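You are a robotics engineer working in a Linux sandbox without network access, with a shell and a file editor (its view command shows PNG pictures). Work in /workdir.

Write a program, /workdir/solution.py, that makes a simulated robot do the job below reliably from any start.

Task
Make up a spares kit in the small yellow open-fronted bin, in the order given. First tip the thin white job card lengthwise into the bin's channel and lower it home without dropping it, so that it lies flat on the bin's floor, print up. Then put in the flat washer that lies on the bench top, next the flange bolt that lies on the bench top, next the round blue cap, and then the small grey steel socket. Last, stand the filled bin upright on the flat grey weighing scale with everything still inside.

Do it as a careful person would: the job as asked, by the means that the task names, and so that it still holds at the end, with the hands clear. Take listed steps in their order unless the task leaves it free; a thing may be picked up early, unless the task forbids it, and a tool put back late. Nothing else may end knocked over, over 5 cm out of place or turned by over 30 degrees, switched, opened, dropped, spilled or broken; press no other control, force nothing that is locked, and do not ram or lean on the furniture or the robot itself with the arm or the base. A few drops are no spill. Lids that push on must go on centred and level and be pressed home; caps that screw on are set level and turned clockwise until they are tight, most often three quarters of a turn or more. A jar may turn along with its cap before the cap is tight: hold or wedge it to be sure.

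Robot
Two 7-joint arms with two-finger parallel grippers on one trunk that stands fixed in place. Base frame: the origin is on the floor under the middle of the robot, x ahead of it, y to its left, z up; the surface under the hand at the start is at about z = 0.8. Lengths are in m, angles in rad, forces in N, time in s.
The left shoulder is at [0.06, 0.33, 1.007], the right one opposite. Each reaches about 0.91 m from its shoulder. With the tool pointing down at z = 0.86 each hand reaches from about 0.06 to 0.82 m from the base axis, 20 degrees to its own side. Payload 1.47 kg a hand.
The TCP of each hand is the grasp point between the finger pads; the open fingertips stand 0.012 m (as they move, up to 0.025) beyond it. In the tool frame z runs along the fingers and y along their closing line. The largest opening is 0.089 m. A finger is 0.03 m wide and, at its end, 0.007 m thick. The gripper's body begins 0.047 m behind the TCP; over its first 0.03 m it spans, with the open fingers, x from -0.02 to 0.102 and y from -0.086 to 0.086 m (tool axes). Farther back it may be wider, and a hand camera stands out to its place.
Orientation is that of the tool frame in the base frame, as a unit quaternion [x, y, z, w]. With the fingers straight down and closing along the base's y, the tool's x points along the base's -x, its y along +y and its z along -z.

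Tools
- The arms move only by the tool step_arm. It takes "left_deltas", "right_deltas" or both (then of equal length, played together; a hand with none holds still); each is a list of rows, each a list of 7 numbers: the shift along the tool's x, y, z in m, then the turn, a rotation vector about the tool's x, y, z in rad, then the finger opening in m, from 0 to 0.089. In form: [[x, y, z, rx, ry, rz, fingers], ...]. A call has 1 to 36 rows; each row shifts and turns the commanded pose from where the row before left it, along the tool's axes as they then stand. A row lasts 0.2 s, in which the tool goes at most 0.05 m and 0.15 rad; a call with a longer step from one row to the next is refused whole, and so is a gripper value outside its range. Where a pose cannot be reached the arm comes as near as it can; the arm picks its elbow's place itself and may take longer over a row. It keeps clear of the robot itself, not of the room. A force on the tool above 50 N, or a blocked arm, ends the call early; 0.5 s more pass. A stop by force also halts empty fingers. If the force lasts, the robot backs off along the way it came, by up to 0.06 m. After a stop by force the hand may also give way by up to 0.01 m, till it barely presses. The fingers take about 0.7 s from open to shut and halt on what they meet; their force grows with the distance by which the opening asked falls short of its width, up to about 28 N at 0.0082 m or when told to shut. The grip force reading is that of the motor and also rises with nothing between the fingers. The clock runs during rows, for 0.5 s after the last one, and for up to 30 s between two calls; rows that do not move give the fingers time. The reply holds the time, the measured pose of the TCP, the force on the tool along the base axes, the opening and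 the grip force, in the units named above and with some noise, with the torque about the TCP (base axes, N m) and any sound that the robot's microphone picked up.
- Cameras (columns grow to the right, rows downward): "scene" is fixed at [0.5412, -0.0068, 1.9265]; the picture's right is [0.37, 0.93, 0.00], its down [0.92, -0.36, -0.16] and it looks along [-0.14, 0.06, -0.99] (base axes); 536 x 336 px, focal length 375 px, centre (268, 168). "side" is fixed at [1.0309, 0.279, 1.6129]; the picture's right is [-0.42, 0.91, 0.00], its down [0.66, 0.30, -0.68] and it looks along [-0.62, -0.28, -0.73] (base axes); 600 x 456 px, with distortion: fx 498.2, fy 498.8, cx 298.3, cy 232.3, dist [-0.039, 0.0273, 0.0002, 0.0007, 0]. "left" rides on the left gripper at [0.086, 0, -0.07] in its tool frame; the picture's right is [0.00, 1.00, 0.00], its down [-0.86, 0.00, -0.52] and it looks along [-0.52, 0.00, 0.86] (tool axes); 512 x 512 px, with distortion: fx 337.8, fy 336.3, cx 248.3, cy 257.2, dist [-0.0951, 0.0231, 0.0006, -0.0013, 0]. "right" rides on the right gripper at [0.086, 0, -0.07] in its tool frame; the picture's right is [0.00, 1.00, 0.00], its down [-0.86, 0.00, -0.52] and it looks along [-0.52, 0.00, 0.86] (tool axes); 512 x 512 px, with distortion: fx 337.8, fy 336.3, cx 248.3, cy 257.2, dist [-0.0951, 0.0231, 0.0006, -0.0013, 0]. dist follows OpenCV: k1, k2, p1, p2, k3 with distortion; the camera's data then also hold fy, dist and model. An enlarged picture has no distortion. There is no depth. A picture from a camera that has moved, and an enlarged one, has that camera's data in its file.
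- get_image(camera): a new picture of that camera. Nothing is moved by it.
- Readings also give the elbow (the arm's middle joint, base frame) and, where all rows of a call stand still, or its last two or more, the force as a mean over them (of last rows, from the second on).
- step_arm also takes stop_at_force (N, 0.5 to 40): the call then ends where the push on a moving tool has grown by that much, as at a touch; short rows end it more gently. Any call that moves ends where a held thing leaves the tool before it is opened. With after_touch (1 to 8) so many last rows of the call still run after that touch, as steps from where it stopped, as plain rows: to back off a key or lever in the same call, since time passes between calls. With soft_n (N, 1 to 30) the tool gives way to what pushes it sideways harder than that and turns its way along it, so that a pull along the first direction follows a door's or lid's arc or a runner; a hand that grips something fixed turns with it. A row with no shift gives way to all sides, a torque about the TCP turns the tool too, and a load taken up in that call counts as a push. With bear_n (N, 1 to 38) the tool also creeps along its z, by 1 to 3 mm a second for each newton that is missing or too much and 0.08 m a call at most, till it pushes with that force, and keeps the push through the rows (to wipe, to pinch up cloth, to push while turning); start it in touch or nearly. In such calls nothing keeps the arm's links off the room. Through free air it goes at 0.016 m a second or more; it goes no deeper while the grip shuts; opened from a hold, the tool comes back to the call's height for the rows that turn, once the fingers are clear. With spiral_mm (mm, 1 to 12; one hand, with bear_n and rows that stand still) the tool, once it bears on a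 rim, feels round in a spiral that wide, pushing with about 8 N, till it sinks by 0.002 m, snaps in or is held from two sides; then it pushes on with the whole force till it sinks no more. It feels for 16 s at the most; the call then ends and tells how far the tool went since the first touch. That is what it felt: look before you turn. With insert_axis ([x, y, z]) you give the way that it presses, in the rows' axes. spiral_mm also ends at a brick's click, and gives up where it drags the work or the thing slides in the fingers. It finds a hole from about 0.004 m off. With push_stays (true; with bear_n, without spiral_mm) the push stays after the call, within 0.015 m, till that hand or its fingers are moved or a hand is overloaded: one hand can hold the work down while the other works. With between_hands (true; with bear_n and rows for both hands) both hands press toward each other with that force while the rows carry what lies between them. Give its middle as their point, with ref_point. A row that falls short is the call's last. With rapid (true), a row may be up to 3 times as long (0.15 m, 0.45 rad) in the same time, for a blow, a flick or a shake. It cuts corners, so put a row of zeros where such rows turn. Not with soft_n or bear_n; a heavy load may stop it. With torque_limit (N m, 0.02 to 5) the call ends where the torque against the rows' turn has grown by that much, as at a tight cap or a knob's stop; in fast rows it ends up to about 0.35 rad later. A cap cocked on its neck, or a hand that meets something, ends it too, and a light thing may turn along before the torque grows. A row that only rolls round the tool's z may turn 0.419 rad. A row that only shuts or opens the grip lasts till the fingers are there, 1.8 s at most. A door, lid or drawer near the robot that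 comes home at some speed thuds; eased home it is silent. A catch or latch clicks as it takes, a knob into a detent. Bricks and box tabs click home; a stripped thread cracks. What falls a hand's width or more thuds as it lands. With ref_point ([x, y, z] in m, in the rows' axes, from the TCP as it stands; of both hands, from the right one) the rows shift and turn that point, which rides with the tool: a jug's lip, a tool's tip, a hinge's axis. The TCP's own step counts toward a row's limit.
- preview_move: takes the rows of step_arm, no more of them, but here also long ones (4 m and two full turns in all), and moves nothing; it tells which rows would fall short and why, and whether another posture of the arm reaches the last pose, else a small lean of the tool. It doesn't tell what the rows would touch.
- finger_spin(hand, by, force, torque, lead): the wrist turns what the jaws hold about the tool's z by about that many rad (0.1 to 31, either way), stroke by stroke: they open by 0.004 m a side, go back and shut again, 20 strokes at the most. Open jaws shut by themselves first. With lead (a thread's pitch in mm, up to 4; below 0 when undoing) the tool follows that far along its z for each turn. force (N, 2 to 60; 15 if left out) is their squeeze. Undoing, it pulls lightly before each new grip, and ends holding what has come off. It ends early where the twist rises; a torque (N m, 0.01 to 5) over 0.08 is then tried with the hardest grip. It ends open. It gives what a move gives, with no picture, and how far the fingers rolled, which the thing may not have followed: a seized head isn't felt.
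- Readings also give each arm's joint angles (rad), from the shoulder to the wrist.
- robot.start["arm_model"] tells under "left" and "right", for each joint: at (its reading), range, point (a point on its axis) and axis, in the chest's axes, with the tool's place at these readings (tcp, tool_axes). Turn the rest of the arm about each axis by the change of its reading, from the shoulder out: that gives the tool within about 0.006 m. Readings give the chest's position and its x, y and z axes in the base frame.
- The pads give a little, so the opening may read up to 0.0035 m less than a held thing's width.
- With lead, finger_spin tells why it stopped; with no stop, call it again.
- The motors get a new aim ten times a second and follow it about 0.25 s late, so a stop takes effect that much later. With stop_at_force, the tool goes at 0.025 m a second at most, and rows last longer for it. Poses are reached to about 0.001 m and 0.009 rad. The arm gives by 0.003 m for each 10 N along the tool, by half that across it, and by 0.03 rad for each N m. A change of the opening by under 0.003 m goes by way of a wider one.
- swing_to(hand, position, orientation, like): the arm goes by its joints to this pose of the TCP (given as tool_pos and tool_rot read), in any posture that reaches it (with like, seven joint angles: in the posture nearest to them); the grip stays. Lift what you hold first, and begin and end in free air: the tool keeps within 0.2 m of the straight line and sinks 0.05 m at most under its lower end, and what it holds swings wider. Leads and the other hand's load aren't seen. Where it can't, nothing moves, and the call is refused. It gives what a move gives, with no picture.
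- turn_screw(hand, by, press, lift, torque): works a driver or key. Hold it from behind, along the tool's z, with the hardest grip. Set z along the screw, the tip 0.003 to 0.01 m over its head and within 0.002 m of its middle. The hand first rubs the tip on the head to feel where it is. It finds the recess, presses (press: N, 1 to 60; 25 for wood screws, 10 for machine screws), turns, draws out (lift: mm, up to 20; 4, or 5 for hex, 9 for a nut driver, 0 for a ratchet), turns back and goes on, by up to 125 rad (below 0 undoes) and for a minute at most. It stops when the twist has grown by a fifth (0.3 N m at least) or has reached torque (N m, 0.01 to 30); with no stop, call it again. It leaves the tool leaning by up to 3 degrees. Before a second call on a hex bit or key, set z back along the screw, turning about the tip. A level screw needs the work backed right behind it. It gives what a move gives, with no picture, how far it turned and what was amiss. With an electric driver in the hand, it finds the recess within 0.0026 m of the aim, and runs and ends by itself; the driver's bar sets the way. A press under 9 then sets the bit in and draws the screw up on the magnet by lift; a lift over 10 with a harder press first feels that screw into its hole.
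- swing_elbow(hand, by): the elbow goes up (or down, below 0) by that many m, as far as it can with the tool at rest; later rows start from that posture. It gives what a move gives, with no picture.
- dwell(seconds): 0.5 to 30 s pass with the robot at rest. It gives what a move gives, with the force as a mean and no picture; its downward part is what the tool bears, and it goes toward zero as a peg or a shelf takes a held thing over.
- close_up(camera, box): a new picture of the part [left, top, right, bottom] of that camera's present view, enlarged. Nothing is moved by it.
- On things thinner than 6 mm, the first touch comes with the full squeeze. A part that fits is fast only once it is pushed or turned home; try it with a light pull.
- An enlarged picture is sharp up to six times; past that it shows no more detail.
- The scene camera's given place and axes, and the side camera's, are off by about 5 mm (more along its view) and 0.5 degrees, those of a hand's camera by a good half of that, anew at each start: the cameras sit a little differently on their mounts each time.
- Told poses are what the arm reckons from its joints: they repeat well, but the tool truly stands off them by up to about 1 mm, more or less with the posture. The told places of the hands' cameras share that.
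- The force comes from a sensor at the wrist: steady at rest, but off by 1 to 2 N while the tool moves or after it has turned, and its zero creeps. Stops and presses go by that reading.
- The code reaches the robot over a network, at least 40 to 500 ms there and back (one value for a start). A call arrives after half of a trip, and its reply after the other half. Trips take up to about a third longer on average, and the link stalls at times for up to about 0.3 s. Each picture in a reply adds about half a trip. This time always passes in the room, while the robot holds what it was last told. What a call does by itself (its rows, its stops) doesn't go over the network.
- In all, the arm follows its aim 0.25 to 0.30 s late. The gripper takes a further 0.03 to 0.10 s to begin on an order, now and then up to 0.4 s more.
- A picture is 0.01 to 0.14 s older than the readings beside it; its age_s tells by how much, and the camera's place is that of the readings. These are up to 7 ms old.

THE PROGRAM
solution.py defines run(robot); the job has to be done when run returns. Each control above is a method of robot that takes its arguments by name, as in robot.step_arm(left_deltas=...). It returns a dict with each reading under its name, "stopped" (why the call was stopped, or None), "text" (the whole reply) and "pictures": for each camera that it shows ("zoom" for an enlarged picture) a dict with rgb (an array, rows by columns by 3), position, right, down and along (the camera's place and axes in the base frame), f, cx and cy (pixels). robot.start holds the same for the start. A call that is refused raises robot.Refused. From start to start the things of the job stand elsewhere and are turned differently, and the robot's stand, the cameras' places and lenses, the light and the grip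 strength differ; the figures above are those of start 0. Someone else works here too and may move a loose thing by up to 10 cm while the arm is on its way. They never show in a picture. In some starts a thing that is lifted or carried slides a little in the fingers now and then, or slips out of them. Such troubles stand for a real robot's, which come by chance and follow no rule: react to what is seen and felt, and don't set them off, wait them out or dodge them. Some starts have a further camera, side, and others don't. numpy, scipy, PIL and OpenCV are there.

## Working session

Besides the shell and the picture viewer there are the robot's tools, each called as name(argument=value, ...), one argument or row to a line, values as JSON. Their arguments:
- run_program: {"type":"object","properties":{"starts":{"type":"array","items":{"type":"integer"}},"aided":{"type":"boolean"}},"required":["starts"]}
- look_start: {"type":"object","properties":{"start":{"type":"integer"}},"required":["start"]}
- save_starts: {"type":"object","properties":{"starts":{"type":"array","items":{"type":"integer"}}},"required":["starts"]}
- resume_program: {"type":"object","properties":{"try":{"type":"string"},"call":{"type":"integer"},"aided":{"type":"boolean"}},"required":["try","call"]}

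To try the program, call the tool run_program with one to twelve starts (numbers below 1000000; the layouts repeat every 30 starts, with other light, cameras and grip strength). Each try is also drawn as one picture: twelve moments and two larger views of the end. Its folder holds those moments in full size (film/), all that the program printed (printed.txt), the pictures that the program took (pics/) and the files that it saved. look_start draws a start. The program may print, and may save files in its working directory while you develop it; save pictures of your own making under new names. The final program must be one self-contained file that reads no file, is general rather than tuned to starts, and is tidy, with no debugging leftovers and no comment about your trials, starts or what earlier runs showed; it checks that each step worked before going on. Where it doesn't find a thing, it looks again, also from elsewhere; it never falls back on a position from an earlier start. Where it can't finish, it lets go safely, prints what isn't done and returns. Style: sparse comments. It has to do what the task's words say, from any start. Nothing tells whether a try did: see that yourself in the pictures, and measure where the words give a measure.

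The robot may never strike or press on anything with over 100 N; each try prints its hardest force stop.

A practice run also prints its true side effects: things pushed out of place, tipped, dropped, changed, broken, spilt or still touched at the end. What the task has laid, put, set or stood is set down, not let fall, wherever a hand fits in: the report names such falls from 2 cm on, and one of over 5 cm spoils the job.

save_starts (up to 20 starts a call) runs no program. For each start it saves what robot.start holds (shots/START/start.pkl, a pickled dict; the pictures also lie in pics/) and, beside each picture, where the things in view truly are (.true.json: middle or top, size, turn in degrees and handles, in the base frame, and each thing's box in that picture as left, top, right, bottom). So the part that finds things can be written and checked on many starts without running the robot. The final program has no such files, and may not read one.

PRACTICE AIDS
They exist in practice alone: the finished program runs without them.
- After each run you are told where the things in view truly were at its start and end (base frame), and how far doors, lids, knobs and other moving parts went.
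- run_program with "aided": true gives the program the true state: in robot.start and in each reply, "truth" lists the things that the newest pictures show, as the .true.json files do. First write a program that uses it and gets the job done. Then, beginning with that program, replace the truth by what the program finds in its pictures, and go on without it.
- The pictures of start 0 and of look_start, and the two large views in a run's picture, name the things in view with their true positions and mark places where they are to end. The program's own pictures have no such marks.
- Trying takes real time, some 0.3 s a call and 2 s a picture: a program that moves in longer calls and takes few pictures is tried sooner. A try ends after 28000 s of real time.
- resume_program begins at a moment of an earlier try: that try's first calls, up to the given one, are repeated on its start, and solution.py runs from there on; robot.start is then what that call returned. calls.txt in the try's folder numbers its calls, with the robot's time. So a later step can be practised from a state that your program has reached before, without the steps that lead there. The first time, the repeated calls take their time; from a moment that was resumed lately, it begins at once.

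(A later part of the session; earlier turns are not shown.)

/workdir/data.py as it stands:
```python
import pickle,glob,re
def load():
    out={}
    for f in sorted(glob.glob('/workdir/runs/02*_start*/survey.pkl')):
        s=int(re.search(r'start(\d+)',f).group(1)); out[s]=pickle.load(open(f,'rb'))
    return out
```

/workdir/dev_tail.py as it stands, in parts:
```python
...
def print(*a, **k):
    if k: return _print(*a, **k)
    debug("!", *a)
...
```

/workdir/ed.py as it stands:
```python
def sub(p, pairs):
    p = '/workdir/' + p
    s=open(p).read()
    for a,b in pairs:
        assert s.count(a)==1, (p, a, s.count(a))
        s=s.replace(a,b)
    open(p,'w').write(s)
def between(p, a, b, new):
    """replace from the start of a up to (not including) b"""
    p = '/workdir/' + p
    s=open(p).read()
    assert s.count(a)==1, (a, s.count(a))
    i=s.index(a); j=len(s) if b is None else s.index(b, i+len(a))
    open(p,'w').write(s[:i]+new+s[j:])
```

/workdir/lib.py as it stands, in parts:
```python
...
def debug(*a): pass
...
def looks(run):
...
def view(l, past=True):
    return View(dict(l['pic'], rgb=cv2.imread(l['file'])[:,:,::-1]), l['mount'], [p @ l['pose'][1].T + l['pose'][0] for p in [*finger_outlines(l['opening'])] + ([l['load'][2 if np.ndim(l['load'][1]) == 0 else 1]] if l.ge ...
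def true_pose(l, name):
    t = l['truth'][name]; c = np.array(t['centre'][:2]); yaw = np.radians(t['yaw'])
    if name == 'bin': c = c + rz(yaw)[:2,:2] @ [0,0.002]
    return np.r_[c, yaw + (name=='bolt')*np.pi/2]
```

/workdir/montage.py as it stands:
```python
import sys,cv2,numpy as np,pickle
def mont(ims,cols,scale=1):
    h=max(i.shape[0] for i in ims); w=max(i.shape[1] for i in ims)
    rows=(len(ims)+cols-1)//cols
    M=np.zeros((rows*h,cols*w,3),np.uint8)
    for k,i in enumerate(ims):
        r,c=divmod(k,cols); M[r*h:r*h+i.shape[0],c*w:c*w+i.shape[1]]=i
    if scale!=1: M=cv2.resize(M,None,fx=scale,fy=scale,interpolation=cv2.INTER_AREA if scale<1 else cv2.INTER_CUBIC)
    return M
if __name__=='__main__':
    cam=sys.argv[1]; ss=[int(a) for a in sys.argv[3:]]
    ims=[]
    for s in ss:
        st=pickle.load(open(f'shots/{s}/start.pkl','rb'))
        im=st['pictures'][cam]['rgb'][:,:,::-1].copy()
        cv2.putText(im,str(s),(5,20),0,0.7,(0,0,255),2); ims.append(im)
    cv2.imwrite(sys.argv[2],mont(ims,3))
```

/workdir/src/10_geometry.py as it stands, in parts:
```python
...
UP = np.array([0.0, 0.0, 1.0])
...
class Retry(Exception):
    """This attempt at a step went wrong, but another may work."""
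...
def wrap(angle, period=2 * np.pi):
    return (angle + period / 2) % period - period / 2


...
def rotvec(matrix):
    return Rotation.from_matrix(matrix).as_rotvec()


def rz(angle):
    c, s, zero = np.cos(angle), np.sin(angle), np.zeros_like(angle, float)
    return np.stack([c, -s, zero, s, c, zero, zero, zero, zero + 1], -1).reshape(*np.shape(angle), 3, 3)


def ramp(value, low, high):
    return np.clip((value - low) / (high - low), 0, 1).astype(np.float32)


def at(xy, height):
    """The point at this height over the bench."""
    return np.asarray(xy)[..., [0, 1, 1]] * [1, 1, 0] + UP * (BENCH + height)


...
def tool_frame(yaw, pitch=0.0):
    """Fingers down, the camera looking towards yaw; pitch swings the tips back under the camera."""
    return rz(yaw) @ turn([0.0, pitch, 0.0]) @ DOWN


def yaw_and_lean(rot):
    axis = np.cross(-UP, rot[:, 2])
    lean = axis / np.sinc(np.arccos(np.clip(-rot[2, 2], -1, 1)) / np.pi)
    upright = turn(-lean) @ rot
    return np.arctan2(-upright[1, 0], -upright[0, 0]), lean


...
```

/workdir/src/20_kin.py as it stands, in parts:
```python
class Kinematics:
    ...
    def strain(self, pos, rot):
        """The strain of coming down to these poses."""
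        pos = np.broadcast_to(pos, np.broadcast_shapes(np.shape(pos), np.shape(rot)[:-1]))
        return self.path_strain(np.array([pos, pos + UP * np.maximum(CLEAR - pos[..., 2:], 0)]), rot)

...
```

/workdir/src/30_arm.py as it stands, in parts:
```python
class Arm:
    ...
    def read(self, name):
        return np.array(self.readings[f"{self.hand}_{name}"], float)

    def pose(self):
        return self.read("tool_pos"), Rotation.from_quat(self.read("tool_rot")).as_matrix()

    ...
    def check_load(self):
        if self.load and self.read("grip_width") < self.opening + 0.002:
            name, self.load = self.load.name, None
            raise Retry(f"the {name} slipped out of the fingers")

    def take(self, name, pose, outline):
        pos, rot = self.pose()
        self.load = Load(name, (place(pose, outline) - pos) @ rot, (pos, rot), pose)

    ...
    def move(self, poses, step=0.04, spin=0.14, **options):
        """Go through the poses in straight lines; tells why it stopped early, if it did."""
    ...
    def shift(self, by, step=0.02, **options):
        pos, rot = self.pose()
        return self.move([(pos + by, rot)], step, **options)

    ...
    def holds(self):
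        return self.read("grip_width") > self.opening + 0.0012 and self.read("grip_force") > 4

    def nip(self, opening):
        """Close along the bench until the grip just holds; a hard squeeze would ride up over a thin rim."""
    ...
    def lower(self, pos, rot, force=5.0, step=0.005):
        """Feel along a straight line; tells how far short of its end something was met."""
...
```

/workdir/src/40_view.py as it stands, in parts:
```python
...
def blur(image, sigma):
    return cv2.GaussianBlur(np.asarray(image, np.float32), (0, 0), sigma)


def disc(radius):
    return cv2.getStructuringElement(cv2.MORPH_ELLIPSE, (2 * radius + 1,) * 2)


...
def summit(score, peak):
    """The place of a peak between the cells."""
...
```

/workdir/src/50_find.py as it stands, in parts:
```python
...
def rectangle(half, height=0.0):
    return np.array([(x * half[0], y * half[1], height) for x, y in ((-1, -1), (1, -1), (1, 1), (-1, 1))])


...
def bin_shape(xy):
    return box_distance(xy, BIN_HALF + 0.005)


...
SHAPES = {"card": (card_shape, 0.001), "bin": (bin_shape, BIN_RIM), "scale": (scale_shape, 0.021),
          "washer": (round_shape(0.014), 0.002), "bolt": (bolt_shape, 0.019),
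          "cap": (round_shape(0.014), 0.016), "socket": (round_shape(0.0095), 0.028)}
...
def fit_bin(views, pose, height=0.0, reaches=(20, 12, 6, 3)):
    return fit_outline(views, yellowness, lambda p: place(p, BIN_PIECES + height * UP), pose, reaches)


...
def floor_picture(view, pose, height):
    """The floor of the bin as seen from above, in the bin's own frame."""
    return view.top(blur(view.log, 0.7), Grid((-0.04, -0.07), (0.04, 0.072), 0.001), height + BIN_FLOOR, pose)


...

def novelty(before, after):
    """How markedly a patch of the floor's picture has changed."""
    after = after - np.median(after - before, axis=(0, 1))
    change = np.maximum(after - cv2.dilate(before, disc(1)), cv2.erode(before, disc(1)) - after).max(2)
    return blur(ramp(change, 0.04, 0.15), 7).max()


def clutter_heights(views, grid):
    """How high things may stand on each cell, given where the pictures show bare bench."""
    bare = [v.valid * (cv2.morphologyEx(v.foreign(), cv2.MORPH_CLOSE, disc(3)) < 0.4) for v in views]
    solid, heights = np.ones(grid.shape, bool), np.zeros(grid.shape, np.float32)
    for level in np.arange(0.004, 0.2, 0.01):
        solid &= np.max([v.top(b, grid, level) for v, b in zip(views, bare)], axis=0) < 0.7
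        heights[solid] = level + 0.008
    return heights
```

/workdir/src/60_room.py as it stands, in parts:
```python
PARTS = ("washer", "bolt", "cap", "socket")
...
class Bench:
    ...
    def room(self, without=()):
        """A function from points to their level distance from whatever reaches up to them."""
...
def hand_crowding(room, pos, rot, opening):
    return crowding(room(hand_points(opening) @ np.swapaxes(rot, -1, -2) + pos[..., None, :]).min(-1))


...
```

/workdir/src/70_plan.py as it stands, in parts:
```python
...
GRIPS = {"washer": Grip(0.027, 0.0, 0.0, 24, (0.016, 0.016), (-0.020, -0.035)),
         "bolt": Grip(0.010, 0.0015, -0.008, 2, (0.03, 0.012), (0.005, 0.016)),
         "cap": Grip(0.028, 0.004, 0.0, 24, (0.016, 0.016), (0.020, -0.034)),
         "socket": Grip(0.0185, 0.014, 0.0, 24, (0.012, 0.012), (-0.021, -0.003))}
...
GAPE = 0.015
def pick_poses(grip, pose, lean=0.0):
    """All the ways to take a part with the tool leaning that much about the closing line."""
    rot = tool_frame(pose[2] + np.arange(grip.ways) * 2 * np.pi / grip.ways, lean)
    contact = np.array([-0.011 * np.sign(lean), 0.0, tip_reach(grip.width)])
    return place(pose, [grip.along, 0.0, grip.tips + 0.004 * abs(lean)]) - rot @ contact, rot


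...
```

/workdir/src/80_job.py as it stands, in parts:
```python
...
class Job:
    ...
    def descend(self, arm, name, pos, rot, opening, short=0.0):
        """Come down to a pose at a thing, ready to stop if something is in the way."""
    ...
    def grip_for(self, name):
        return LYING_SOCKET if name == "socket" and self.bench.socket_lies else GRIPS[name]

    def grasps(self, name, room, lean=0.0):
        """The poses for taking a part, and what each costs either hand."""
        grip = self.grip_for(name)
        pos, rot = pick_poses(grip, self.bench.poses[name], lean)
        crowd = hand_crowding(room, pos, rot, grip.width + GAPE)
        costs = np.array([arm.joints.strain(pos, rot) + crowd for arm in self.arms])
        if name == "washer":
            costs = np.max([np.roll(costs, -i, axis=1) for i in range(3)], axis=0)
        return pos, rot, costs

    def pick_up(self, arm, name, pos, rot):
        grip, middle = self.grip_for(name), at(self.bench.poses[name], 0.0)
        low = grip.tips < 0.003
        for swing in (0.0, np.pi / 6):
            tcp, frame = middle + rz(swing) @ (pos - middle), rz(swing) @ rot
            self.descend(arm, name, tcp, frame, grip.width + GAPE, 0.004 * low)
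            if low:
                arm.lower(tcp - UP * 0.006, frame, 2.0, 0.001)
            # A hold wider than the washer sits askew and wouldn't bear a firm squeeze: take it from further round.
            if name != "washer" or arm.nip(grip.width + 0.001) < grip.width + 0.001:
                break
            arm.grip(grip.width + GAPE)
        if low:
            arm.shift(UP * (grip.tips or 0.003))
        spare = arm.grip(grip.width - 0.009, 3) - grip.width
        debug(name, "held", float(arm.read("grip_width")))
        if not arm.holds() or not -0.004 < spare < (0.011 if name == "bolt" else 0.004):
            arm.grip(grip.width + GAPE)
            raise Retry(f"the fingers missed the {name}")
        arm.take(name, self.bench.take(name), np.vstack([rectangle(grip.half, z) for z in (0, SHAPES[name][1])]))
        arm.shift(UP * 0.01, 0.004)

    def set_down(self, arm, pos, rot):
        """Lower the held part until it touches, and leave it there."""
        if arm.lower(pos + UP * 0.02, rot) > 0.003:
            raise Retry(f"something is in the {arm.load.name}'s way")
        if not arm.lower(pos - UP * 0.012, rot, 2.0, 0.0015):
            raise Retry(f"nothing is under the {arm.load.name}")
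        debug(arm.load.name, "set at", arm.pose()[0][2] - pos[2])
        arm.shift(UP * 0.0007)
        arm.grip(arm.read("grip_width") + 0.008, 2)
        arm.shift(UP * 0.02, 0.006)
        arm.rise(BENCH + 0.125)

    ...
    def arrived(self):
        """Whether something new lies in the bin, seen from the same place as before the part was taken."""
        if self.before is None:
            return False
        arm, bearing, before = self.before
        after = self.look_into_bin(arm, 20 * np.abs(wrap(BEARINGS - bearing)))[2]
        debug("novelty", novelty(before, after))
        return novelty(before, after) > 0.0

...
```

```bash
cd /workdir && cat > e2.py <<'EOF'
from ed import *
sub('src/30_arm.py', [("self.opening + 0.002:\n            name", "self.opening + 0.0012:\n            name")])
between('src/80_job.py', "    def grasps(self", "    def set_down(self", '''    def grasps(self, name, room, lean=0.0):
        """The poses for taking a part, and what each costs either hand."""
        grip = self.grip_for(name)
        pos, rot = pick_poses(grip, self.bench.poses[name], lean)
        crowd = hand_crowding(room, pos, rot, grip.width + GAPE)
        costs = np.array([arm.joints.strain(pos, rot) + crowd for arm in self.arms])
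        if name == "washer":
            costs += np.minimum(np.max([np.roll(costs, i, axis=1) for i in (-2, -1, 1, 2)], axis=0) - costs, 2.0).clip(0)
        return pos, rot, costs

    def nip_washer(self, arm, pos, rot):
        """Take the washer lightly, turning the hand while it sits askew; tells whether it now sits squarely."""
        width, middle = GRIPS["washer"].width, at(self.bench.poses["washer"], 0.0)
        held = arm.nip(width + 0.001)
        askew = np.pi / 6 - np.arccos(min(held / (width + 0.0032), 1.0))
        for swing in (askew, -askew):
            tcp, frame = middle + rz(swing) @ (pos - middle), rz(swing) @ rot
            cost = hand_crowding(self.bench.room(without=["washer"]), tcp, frame, width + GAPE)
            if held > width and cost + arm.joints.strain(tcp, frame) < 4:
                arm.grip(width + GAPE)
                arm.move([(arm.pose()[0] + UP * 0.006, arm.pose()[1]), (tcp + UP * 0.006, frame)], stop_at_force=10.0)
                arm.lower(tcp - UP * 0.006, frame, 2.0, 0.001)
                held = arm.nip(width + 0.001)
        return held <= width

    def pick_up(self, arm, name, pos, rot):
        grip = self.grip_for(name)
        low = grip.tips < 0.003
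        self.descend(arm, name, pos, rot, grip.width + GAPE, 0.004 * low)
        if low:
            arm.lower(pos - UP * 0.006, rot, 2.0, 0.001)
        firm = name != "washer" or self.nip_washer(arm, pos, rot)
        if low:
            arm.shift(UP * (grip.tips or 0.003))
        if firm:
            arm.grip(grip.width - 0.009, 3)
        spare = arm.read("grip_width") - grip.width
        debug(name, "held", float(arm.read("grip_width")))
        if not arm.holds() or not -0.004 < spare < (0.011 if name == "bolt" else 0.004):
            arm.grip(grip.width + GAPE)
            raise Retry(f"the fingers missed the {name}")
        arm.take(name, self.bench.take(name), np.vstack([rectangle(grip.half, z) for z in (0, SHAPES[name][1])]))
        arm.shift(UP * 0.01, 0.004)

''')
EOF
python3 e2.py && cat src/20_kin.py && awk 'length>120' src/*.py
```

```text
class Kinematics:
    """One arm's joints, for batches of poses."""

    def __init__(self, start, hand):
        model = start["arm_model"][hand]
        chest = np.array(start["chest axes"], float).T
        origin = np.array(start["chest position"], float)
        self.zero = np.array(model["at"], float)
        self.low, self.high = np.array(model["range"], float).T
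        self.points = np.array(model["point"]) @ chest.T + origin
        self.axes = unit(np.array(model["axis"]) @ chest.T)
        self.tcp = chest @ np.array(model["tcp"]) + origin
        self.tool = Rotation.from_matrix(chest @ np.array(model["tool_axes"]).T).as_matrix()
        self.cross = np.array([np.cross(np.eye(3), a) for a in self.axes])

    def forward(self, q):
        rot = np.tile(np.eye(3), (len(q), 1, 1))
        shift = np.zeros((len(q), 3))
        points, axes = np.empty((2, len(q), 7, 3))
        for j, k in enumerate(self.cross):
            points[:, j] = rot @ self.points[j] + shift
            axes[:, j] = rot @ self.axes[j]
            a = (q[:, j] - self.zero[j])[:, None, None]
            rot = rot @ (np.eye(3) + np.sin(a) * k + (1 - np.cos(a)) * (k @ k))
            shift = points[:, j] - rot @ self.points[j]
        return rot @ self.tcp + shift, rot @ self.tool, points, axes

    def follow(self, q, pos, rot, rounds, relax=0.0):
        """Joints near q that reach the poses, and the miss. The last joint is left unbounded."""
        q = np.array(q, float)
        for i in range(rounds):
            p, r, points, axes = self.forward(q)
            miss = np.hstack([pos - p, 0.3 * rotvec(rot @ r.transpose(0, 2, 1))])
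            jac = np.concatenate([np.cross(axes, p[:, None] - points), 0.3 * axes], 2)
            drift = np.zeros_like(q)
            if i < rounds - 4:
                drift[:, [2, 4]] = -relax * q[:, [2, 4]]
            wanted = miss - np.einsum("nji,nj->ni", jac, drift)
            square = jac.transpose(0, 2, 1) @ jac + 4e-4 * np.eye(6)
            step = drift + (jac @ np.linalg.solve(square, wanted[..., None]))[..., 0]
            q += step / np.maximum(1, np.abs(step).max(1, keepdims=True) / 0.4)
            q[:, :6] = np.clip(q[:, :6], self.low[:6], self.high[:6])
        return q, np.linalg.norm(miss, axis=1)

    def natural(self, pos, rot):
        """Elbow-up joints for the poses, and the miss."""
        wrist = pos - 0.24 * rot[:, :, 2] - self.points[0]
        q = np.tile([0.0, 0.0, 0.0, 1.6, 0.0, 1.6, 0.0], (len(pos), 1))
        ahead = self.forward(q[:1])[0][0] - self.points[0]
        bearing = np.arctan2(wrist[:, 1], wrist[:, 0]) - np.arctan2(ahead[1], ahead[0])
        q[:, 0] = wrap(bearing * self.axes[0, 2])
        _, r, _, axes = self.forward(q)
        q[:, 6] = np.einsum("ni,ni->n", rotvec(rot @ r.transpose(0, 2, 1)), axes[:, 6])
        q, miss = self.follow(q, pos, rot, 30, relax=0.15)
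        q[:, 6] = wrap(q[:, 6])
        return q, miss

    def path_strain(self, pos, rot):
        """For paths along the first axis: 0 if easy, a few near the joints' limits, 100 out of reach."""
        shape = np.broadcast_shapes(np.shape(pos)[:-1], np.shape(rot)[:-2])
        pos = np.broadcast_to(pos, (*shape, 3)).reshape(-1, 3)
        rot = np.broadcast_to(rot, (*shape, 3, 3)).reshape(-1, 3, 3)
        wrist = pos - 0.247 * rot[:, :, 2]
        cost, roll = np.full(len(pos), 100.0), np.zeros(len(pos))
        near = np.linalg.norm(wrist - self.points[0], axis=1) < 0.73
        if near.any():
            q, miss = self.natural(pos[near], rot[near])
            slack = np.minimum(q - self.low, self.high - q)
            posts = np.array([[0.0, 0.0], self.points[0, :2] * [1, -1], self.points[0, :2]])
            body = np.stack([pos, wrist, pos + rot @ CAMERA], 1)[near, :, None, :2]
            cost[near] = (100 * (miss > 0.002) + 4 * ramp(q[:, 3], 0.85, 0.35) + 8 * ramp(slack[:, 6], 0.5, 0.0) ** 2
                          + 4 * ramp(slack[:, :6], 0.3, 0.0).sum(1)
                          + 8 * ramp(np.linalg.norm(body - posts, axis=-1).min((1, 2)), 0.19, 0.12))
            roll[near] = q[:, 6]
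        return cost.reshape(shape).max(0) + 100 * (np.ptp(roll.reshape(shape), axis=0) > np.pi)

    def strain(self, pos, rot):
        """The strain of coming down to these poses."""
        pos = np.broadcast_to(pos, np.broadcast_shapes(np.shape(pos), np.shape(rot)[:-1]))
        return self.path_strain(np.array([pos, pos + UP * np.maximum(CLEAR - pos[..., 2:], 0)]), rot)

    def stretch(self, xy):
        """A quick guess at the strain of working there with the fingers down."""
        radius = np.linalg.norm(xy[..., :2] - self.points[0, :2], axis=-1)
        return 100 * (ramp(radius, 0.25, 0.19) ** 2 + ramp(radius, 0.68, 0.76) ** 2)
            costs += np.minimum(np.max([np.roll(costs, i, axis=1) for i in (-2, -1, 1, 2)], axis=0) - costs, 2.0).clip(0)
```

```bash
cd /workdir && cat > t9.py <<'EOF'
import sys, re
from lib import *
np.set_printoptions(precision=2, suppress=True, linewidth=200)
# floor pictures of every slanting look into the bin, and the novelty between all same-viewpoint pairs
def bin_looks(run):
    out = []
    for l in looks(run):
        pos, rot = l['pose']
        yaw, lean = yaw_and_lean(rot)
        p = rotvec(tool_frame(yaw).T @ rot)
        if 'bin' in l['truth'] and abs(np.linalg.norm(lean) - 0.1) < 0.02 and not l['load']:
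            v = view(l); pose, share = fit_bin([v], true_pose(l, 'bin'))
            inside = [n for n in PARTS if n in l['truth'] and bin_shape((np.array(l['truth'][n]['centre'][:2]) - pose[:2]) @ rz(pose[2])[:2,:2]) < 0]
            out.append((l['calls'], l['hand'], wrap(yaw - pose[2]), inside, floor_picture(v, pose, 0.0), pose))
    return out
if __name__ == '__main__':
  for run in sys.argv[1:]:
    B = bin_looks(run)
    print(run, [(b[0], b[1][0], round(np.degrees(b[2])), len(b[3])) for b in B])
    neg, pos = [], []
    for a, b in itertools.combinations(B, 2):
        if abs(wrap(a[2]-b[2])) < 0.1 and a[1] == b[1]:
            if len(a[3]) == len(b[3]): neg.append(novelty(a[4], b[4]))
            elif len(a[3]) + 1 == len(b[3]): pos.append(novelty(a[4], b[4]))
    print('   neg', np.sort(neg)[::-1][:12], 'pos', np.sort(pos)[:12])
EOF
python3 t9.py 035_start105 035_start36 035_start58 035_start89 035_start107 035_start108
```

```text
035_start105 [(133, 'l', -90, 0), (167, 'l', -90, 0), (199, 'l', -90, 0), (231, 'l', -90, 0), (264, 'l', -90, 0), (296, 'l', -90, 0), (328, 'l', -90, 0), (361, 'l', -90, 0)]
   neg [0.67 0.65 0.65 0.64 0.63 0.62 0.57 0.55 0.44 0.41 0.38 0.37] pos []
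035_start36 [(134, 'l', 90, 0), (168, 'l', -90, 0), (202, 'l', -90, 0), (244, 'l', -90, 1), (250, 'l', -90, 1), (275, 'l', -90, 2), (283, 'l', -90, 2), (302, 'l', 90, 2), (322, 'l', 91, 3), (353, 'l', -90, 3), (376, 'l', -90, 4)]
   neg [0.34 0.26 0.1 ] pos [0.73 0.75 0.78 0.8  0.84 0.96 0.96 0.97 0.97 1.   1.   1.  ]
035_start58 [(156, 'l', 90, 0), (198, 'l', 90, 1), (226, 'l', 90, 1), (250, 'l', 90, 2), (258, 'l', 90, 2), (279, 'l', 90, 3), (287, 'l', 90, 3), (310, 'l', 90, 4)]
   neg [0.19 0.1  0.01] pos [0.37 0.42 0.85 0.87 0.94 0.94 0.94 0.94 0.99 0.99 0.99 0.99]
035_start89 [(149, 'l', 90, 0), (190, 'l', 90, 1), (196, 'l', 90, 1), (223, 'l', 90, 2), (230, 'l', 90, 2), (251, 'l', 90, 3), (259, 'l', 90, 3), (279, 'l', -90, 3), (299, 'l', -91, 4)]
   neg [0.09 0.06 0.02] pos [0.49 0.5  0.71 0.91 0.92 0.92 0.92 0.99 0.99 0.99 0.99]
035_start107 [(111, 'l', -90, 0), (154, 'l', -90, 1), (160, 'l', -90, 1), (184, 'l', -90, 2), (192, 'l', -90, 2), (213, 'l', -90, 3), (219, 'l', -90, 3), (241, 'l', -90, 4)]
   neg [0.54 0.13 0.11] pos [0.76 0.85 0.85 0.86 0.89 0.89 0.9  0.9  1.   1.   1.   1.  ]
035_start108 [(156, 'l', 90, 0), (196, 'l', 90, 1), (202, 'l', 90, 1), (229, 'l', 90, 2), (237, 'l', 90, 2), (261, 'l', 90, 3), (269, 'l', 90, 3), (292, 'l', 90, 4)]
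   neg [0.23 0.1  0.08] pos [0.52 0.55 0.86 0.87 0.96 0.97 0.97 0.97 1.   1.   1.   1.  ]
```

```bash
cd /workdir && cat > t10.py <<'EOF'
from t9 import *
def im(f): return cv2.resize(np.clip(np.exp(f)-12,0,255).astype(np.uint8)[:,:,::-1], None, fx=2, fy=2, interpolation=cv2.INTER_CUBIC)
ims=[]
import pickle
D={}
for run in "035_start105 035_start36 035_start58 035_start89 035_start107 035_start108".split():
    D[run]=bin_looks(run)
pickle.dump(D,open('binlooks.pkl','wb'))
for run,n in (("035_start105",8),("035_start58",4),("035_start107",8),("035_start89",4)):
    for b in D[run][:n]:
        i=im(b[4]); cv2.putText(i,f"{run[9:]}:{b[0]}",(3,12),0,0.45,(0,0,255),1); ims.append(i)
cv2.imwrite('v/a.png', mont(ims,4,1.0))
EOF
python3 t10.py
```

```text
(no output)
```

View /workdir/v/a.png

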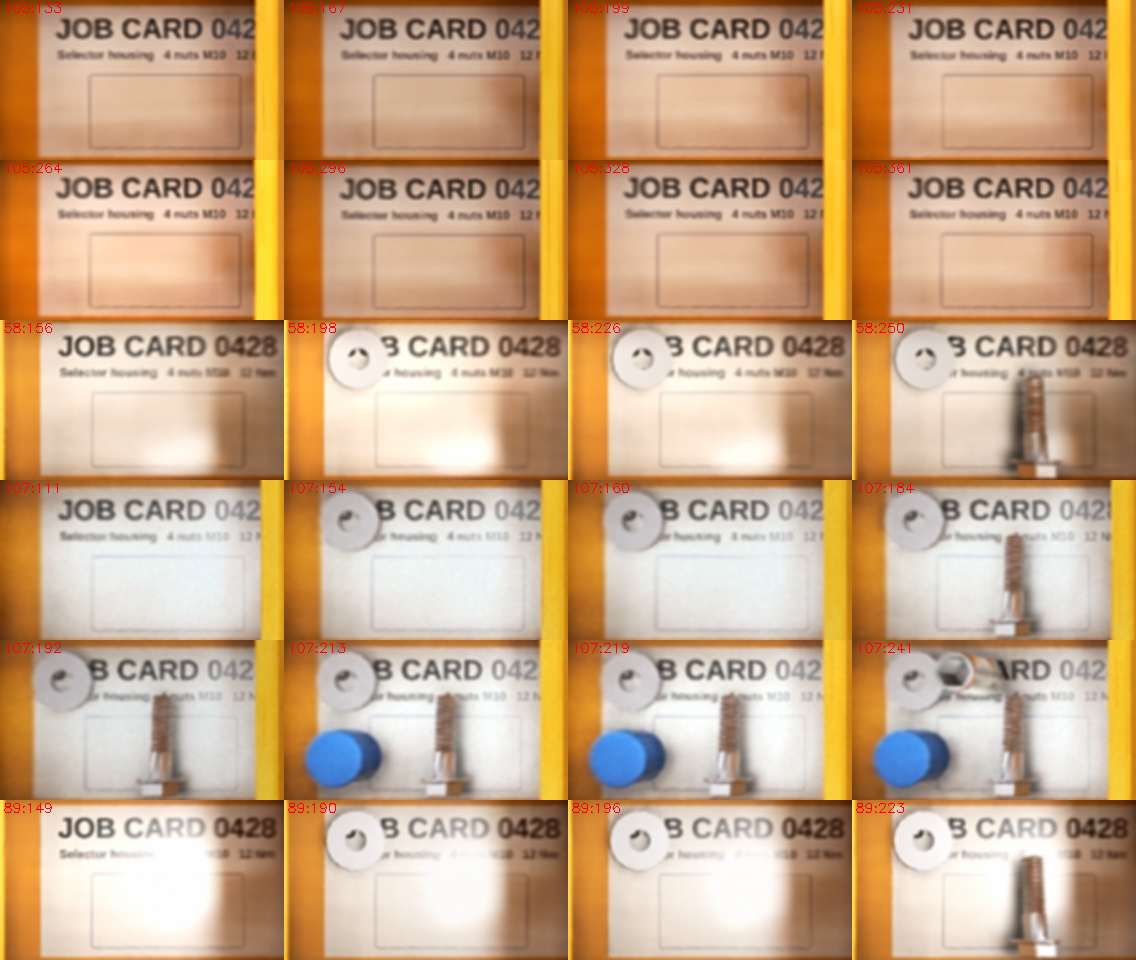

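```bash
cd /workdir && cat > t11.py <<'EOF'
from lib import *
import pickle
np.set_printoptions(precision=2, suppress=True, linewidth=200)
D=pickle.load(open('binlooks.pkl','rb'))
def nov2(before, after, m=5, lo=0.04, hi=0.15, s=10, sig=7):
    a, b = (p - blur(p, 4) for p in (before, after))
    score = cv2.matchTemplate(a, b[m:-m, m:-m], cv2.TM_CCOEFF_NORMED)
    shift = summit(score, np.unravel_index(score.argmax(), score.shape)) - m
    after = ndimage.shift(after, [*shift, 0], order=1, mode="nearest")
    d = after - before
    after = after - (np.median(d, axis=(0, 1)) if not s else ndimage.median_filter(d[::3, ::3], (s, s, 1)).repeat(3, 0).repeat(3, 1)[:d.shape[0], :d.shape[1]])
    change = np.maximum(after - cv2.dilate(before, disc(1)), cv2.erode(before, disc(1)) - after).max(2)
    return blur(ramp(change, lo, hi), sig).max()
for kw in (dict(s=0), dict(s=15), dict(s=0, lo=0.08, hi=0.2), dict(s=15, lo=0.08, hi=0.2), dict(s=15, lo=0.03, hi=0.1), dict(s=15, sig=9)):
    neg, pos = [], []
    for run,B in D.items():
        for a, b in itertools.combinations(B, 2):
            if abs(wrap(a[2]-b[2])) < 0.1 and a[1] == b[1]:
                if len(a[3]) == len(b[3]): neg.append(nov2(a[4], b[4], **kw))
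                elif len(a[3]) + 1 == len(b[3]): pos.append(nov2(a[4], b[4], **kw))
    print(kw, '\n   neg', np.sort(neg)[::-1][:12], '\n   pos', np.sort(pos)[:12])
EOF
python3 t11.py
```

```text
{'s': 0} 
   neg [0.66 0.65 0.65 0.64 0.62 0.62 0.57 0.54 0.48 0.43 0.4  0.38] 
   pos [0.36 0.39 0.41 0.43 0.47 0.48 0.52 0.54 0.71 0.72 0.75 0.77]
{'s': 15} 
   neg [0.55 0.54 0.51 0.49 0.49 0.48 0.47 0.46 0.42 0.3  0.28 0.27] 
   pos [0.34 0.35 0.38 0.43 0.43 0.44 0.44 0.44 0.56 0.58 0.6  0.61]
{'s': 0, 'lo': 0.08, 'hi': 0.2} 
   neg [0.51 0.5  0.48 0.48 0.47 0.45 0.42 0.3  0.27 0.23 0.22 0.22] 
   pos [0.25 0.26 0.28 0.28 0.29 0.29 0.43 0.45 0.59 0.61 0.64 0.67]
{'s': 15, 'lo': 0.08, 'hi': 0.2} 
   neg [0.39 0.38 0.35 0.34 0.32 0.31 0.29 0.26 0.22 0.17 0.17 0.16] 
   pos [0.24 0.25 0.26 0.26 0.26 0.29 0.35 0.36 0.47 0.47 0.48 0.52]
{'s': 15, 'lo': 0.03, 'hi': 0.1} 
   neg [0.66 0.65 0.62 0.61 0.61 0.61 0.6  0.6  0.58 0.46 0.42 0.4 ] 
   pos [0.44 0.44 0.49 0.53 0.54 0.56 0.62 0.63 0.65 0.66 0.71 0.72]
{'s': 15, 'sig': 9} 
   neg [0.43 0.43 0.41 0.38 0.38 0.36 0.36 0.36 0.35 0.27 0.26 0.23] 
   pos [0.31 0.32 0.34 0.38 0.39 0.39 0.4  0.4  0.49 0.5  0.55 0.56]
```

```bash
cd /workdir && cat > t11.py <<'EOF'
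from lib import *
import pickle
np.set_printoptions(precision=2, suppress=True, linewidth=200)
D=pickle.load(open('binlooks.pkl','rb'))
def im(f): return cv2.resize(np.clip(np.exp(f)-12,0,255).astype(np.uint8)[:,:,::-1], None, fx=2, fy=2, interpolation=cv2.INTER_CUBIC)
def cmap(before, after, m=5):
    a, b = (p - blur(p, 4) for p in (before, after))
    score = cv2.matchTemplate(a, b[m:-m, m:-m], cv2.TM_CCOEFF_NORMED)
    shift = summit(score, np.unravel_index(score.argmax(), score.shape)) - m
    after = ndimage.shift(after, [*shift, 0], order=1, mode="nearest")
    after = after - np.median(after-before, axis=(0, 1))
    change = np.maximum(after - cv2.dilate(before, disc(1)), cv2.erode(before, disc(1)) - after).max(2)
    return ramp(change, .04, .15), after
R=[]
for run,B in D.items():
    for a, b in itertools.combinations(B, 2):
        if abs(wrap(a[2]-b[2])) < 0.1 and a[1] == b[1] and len(b[3])-len(a[3]) in (0,1):
            c,af=cmap(a[4],b[4]); R.append((len(b[3])-len(a[3]), blur(c,7).max(), a[4], af, c, f"{run[9:]}:{a[0]},{b[0]}"))
neg=sorted([r for r in R if r[0]==0], key=lambda r:-r[1]); pos=sorted([r for r in R if r[0]], key=lambda r:r[1])
ims=[]
for r in [neg[i] for i in (0,6,8,10,12)]+[pos[i] for i in (0,2,4)]:
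    c=cv2.resize(np.uint8(255*r[4]),None,fx=2,fy=2); c=np.dstack([c]*3).copy(); cv2.putText(c,f"{r[5]} {r[1]:.2f}",(3,150),0,0.5,(0,0,255),1)
    ims+= [im(r[2]),im(r[3]),c]
cv2.imwrite('v/a.png', mont(ims,3,1.0))
EOF
python3 t11.py
```

```text
(no output)
```

View /workdir/v/a.png

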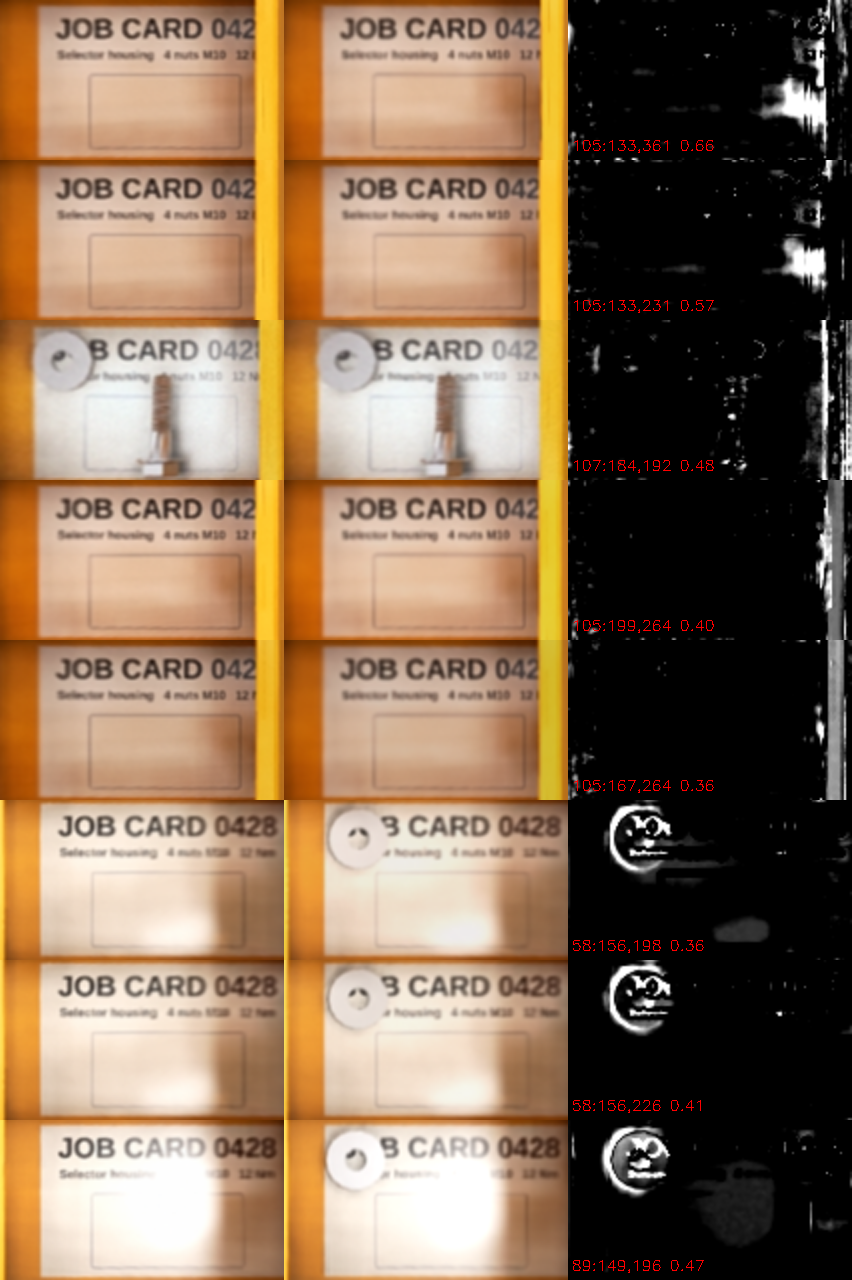

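```bash
cd /workdir && cat > t11.py <<'EOF'
from lib import *
import pickle
np.set_printoptions(precision=2, suppress=True, linewidth=200)
D=pickle.load(open('binlooks.pkl','rb'))
def nov2(before, after, m=5, lo=0.02, hi=0.06, hp=3, sig=9, mask=True):
    a, b = (p - blur(p, hp) for p in (before, after))
    score = cv2.matchTemplate(a[..., 1], b[m:-m, m:-m, 1], cv2.TM_CCOEFF_NORMED)
    shift = summit(score, np.unravel_index(score.argmax(), score.shape)) - m
    b = ndimage.shift(b, [*shift, 0], order=1, mode="nearest")
    change = np.max([np.maximum(p - cv2.dilate(q, disc(1)), cv2.erode(q, disc(1)) - p).min(2) for p, q in ((a, b), (b, a))], axis=0)
    wall = np.min([cv2.dilate(np.float32(p[..., 0] - p[..., 2] > np.median(p[..., 0] - p[..., 2]) + 0.4), disc(4)) for p in (before, after)], axis=0)
    return blur(ramp(change, lo, hi) * (1 - wall * mask), sig).max()
for kw in (dict(), dict(mask=False), dict(hp=5), dict(hp=2), dict(lo=0.01, hi=0.03), dict(lo=0.04, hi=0.08), dict(hp=5, lo=0.04, hi=0.08),dict(hp=5, lo=0.04, hi=0.08, mask=False), dict(hp=8, lo=0.04, hi=0.08)):
    neg, pos = [], []
    for run,B in D.items():
        for a, b in itertools.combinations(B, 2):
            if abs(wrap(a[2]-b[2])) < 0.1 and a[1] == b[1]:
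                if len(a[3]) == len(b[3]): neg.append(nov2(a[4], b[4], **kw))
                elif len(a[3]) + 1 == len(b[3]): pos.append(nov2(a[4], b[4], **kw))
    print(kw, '\n   neg', np.sort(neg)[::-1][:12], '\n   pos', np.sort(pos)[:12])
EOF
python3 t11.py
```

```text
{} 
   neg [0.12 0.11 0.09 0.08 0.08 0.07 0.07 0.07 0.07 0.06 0.06 0.06] 
   pos [0.17 0.17 0.18 0.18 0.2  0.2  0.2  0.21 0.22 0.23 0.24 0.24]
{'mask': False} 
   neg [0.14 0.11 0.11 0.09 0.08 0.08 0.08 0.08 0.08 0.07 0.07 0.07] 
   pos [0.18 0.18 0.19 0.19 0.21 0.21 0.21 0.21 0.23 0.23 0.24 0.25]
{'hp': 5} 
   neg [0.14 0.13 0.1  0.09 0.08 0.08 0.08 0.07 0.07 0.07 0.07 0.07] 
   pos [0.26 0.28 0.28 0.3  0.31 0.32 0.32 0.32 0.32 0.33 0.33 0.33]
{'hp': 2} 
   neg [0.11 0.1  0.09 0.09 0.08 0.08 0.07 0.07 0.07 0.07 0.06 0.06] 
   pos [0.11 0.11 0.11 0.11 0.15 0.15 0.15 0.15 0.16 0.16 0.16 0.16]
{'lo': 0.01, 'hi': 0.03} 
   neg [0.19 0.18 0.16 0.14 0.13 0.13 0.12 0.11 0.11 0.11 0.11 0.1 ] 
   pos [0.3  0.3  0.3  0.3  0.31 0.31 0.33 0.33 0.35 0.36 0.36 0.37]
{'lo': 0.04, 'hi': 0.08} 
   neg [0.08 0.06 0.06 0.06 0.05 0.05 0.05 0.04 0.04 0.04 0.04 0.04] 
   pos [0.11 0.11 0.11 0.11 0.15 0.16 0.16 0.16 0.16 0.16 0.16 0.16]
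{'hp': 5, 'lo': 0.04, 'hi': 0.08} 
   neg [0.09 0.08 0.07 0.06 0.05 0.05 0.05 0.05 0.05 0.04 0.04 0.04] 
   pos [0.17 0.18 0.19 0.2  0.24 0.25 0.25 0.25 0.25 0.25 0.25 0.26]
{'hp': 5, 'lo': 0.04, 'hi': 0.08, 'mask': False} 
   neg [0.1  0.09 0.07 0.06 0.06 0.05 0.05 0.05 0.05 0.05 0.05 0.04] 
   pos [0.19 0.2  0.2  0.21 0.24 0.25 0.25 0.25 0.26 0.26 0.26 0.26]
{'hp': 8, 'lo': 0.04, 'hi': 0.08} 
   neg [0.1  0.09 0.07 0.05 0.05 0.05 0.05 0.05 0.05 0.05 0.04 0.04] 
   pos [0.27 0.27 0.28 0.28 0.28 0.29 0.29 0.29 0.32 0.32 0.32 0.32]
```

```bash
cd /workdir && sed -i 's/^for kw in .*/for kw in (dict(hp=8, lo=0.04, hi=0.08, mask=False), dict(hp=12, lo=0.04, hi=0.08, mask=False), dict(hp=8, lo=0.03, hi=0.08, mask=False), dict(hp=8, lo=0.04, hi=0.08, mask=False, sig=11), dict(hp=8, lo=0.04, hi=0.08, mask=False, sig=7), dict(hp=12, lo=0.04, hi=0.08)):/' t11.py && python3 t11.py
```

```text
{'hp': 8, 'lo': 0.04, 'hi': 0.08, 'mask': False} 
   neg [0.17 0.11 0.1  0.07 0.06 0.06 0.06 0.06 0.05 0.05 0.05 0.05] 
   pos [0.29 0.29 0.29 0.3  0.32 0.32 0.32 0.32 0.36 0.36 0.36 0.36]
{'hp': 12, 'lo': 0.04, 'hi': 0.08, 'mask': False} 
   neg [0.23 0.11 0.1  0.1  0.08 0.08 0.07 0.07 0.07 0.07 0.06 0.06] 
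   pos [0.42 0.42 0.43 0.43 0.44 0.44 0.44 0.44 0.44 0.45 0.46 0.46]
{'hp': 8, 'lo': 0.03, 'hi': 0.08, 'mask': False} 
   neg [0.19 0.12 0.11 0.07 0.07 0.07 0.07 0.06 0.06 0.06 0.05 0.05] 
   pos [0.31 0.32 0.32 0.32 0.35 0.35 0.35 0.35 0.39 0.4  0.4  0.4 ]
{'hp': 8, 'lo': 0.04, 'hi': 0.08, 'mask': False, 'sig': 11} 
   neg [0.15 0.08 0.08 0.05 0.05 0.05 0.05 0.05 0.04 0.04 0.04 0.04] 
   pos [0.24 0.24 0.24 0.24 0.26 0.26 0.26 0.26 0.3  0.31 0.31 0.31]
{'hp': 8, 'lo': 0.04, 'hi': 0.08, 'mask': False, 'sig': 7} 
   neg [0.19 0.15 0.14 0.09 0.09 0.08 0.08 0.07 0.07 0.07 0.07 0.07] 
   pos [0.37 0.37 0.38 0.38 0.42 0.42 0.42 0.43 0.45 0.45 0.46 0.46]
{'hp': 12, 'lo': 0.04, 'hi': 0.08} 
   neg [0.1  0.09 0.07 0.06 0.05 0.05 0.05 0.05 0.05 0.05 0.04 0.04] 
   pos [0.31 0.34 0.35 0.4  0.41 0.41 0.42 0.42 0.43 0.43 0.43 0.43]
```

```bash
cd /workdir && cat > e2.py <<'EOF'
from ed import *
sub('src/80_job.py', [("            costs += np.minimum(np.max([np.roll(costs, i, axis=1) for i in (-2, -1, 1, 2)], axis=0) - costs, 2.0).clip(0)\n",
"            costs = np.minimum(np.max([np.roll(costs, i, axis=1) for i in range(-2, 3)], axis=0), costs + 2)\n"),
("novelty(before, after) > 0.0", "novelty(before, after) > 0.18")])
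between('src/50_find.py', "def novelty(", "def clutter_heights", '''def novelty(before, after):
    """How markedly a patch of the floor's picture has changed, apart from soft shadows and the yellow walls."""
    old, new = (picture - blur(picture, 12) for picture in (before, after))
    score = cv2.matchTemplate(old[..., 1], new[5:-5, 5:-5, 1], cv2.TM_CCOEFF_NORMED)
    shift = summit(score, np.unravel_index(score.argmax(), score.shape)) - 5
    new = ndimage.shift(new, [*shift, 0], order=1, mode="nearest")
    change = np.max([np.maximum(a - cv2.dilate(b, disc(1)), cv2.erode(b, disc(1)) - a).min(2)
                     for a, b in ((old, new), (new, old))], axis=0)
    warmth = [picture[..., 0] - picture[..., 2] for picture in (before, after)]
    wall = np.min([cv2.dilate(np.float32(w > np.median(w) + 0.4), disc(4)) for w in warmth], axis=0)
    return blur(ramp(change, 0.04, 0.08) * (1 - wall), 9).max()


''')
EOF
python3 e2.py && python3 t9.py 035_start105 035_start36 035_start58 035_start89 035_start107 035_start108 | grep neg; ./build.sh
```

```text
   neg [0.07 0.05 0.05 0.05 0.05 0.04 0.04 0.04 0.04 0.04 0.04 0.04] pos []
   neg [0.1  0.04 0.02] pos [0.31 0.42 0.44 0.45 0.46 0.61 0.78 0.78 0.79 0.79 0.83 0.83]
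   neg [0.09 0.05 0.01] pos [0.43 0.43 0.43 0.44 0.61 0.61 0.61 0.61 0.86 0.86 0.86 0.86]
   neg [0.02 0.01 0.01] pos [0.34 0.35 0.46 0.46 0.46 0.47 0.47 0.89 0.89 0.89 0.89]
   neg [0.03 0.02 0.01] pos [0.43 0.43 0.44 0.44 0.44 0.44 0.46 0.47 0.8  0.8  0.83 0.83]
   neg [0.06 0.05 0.03] pos [0.4  0.41 0.41 0.42 0.56 0.56 0.61 0.61 0.79 0.79 0.79 0.79]
```

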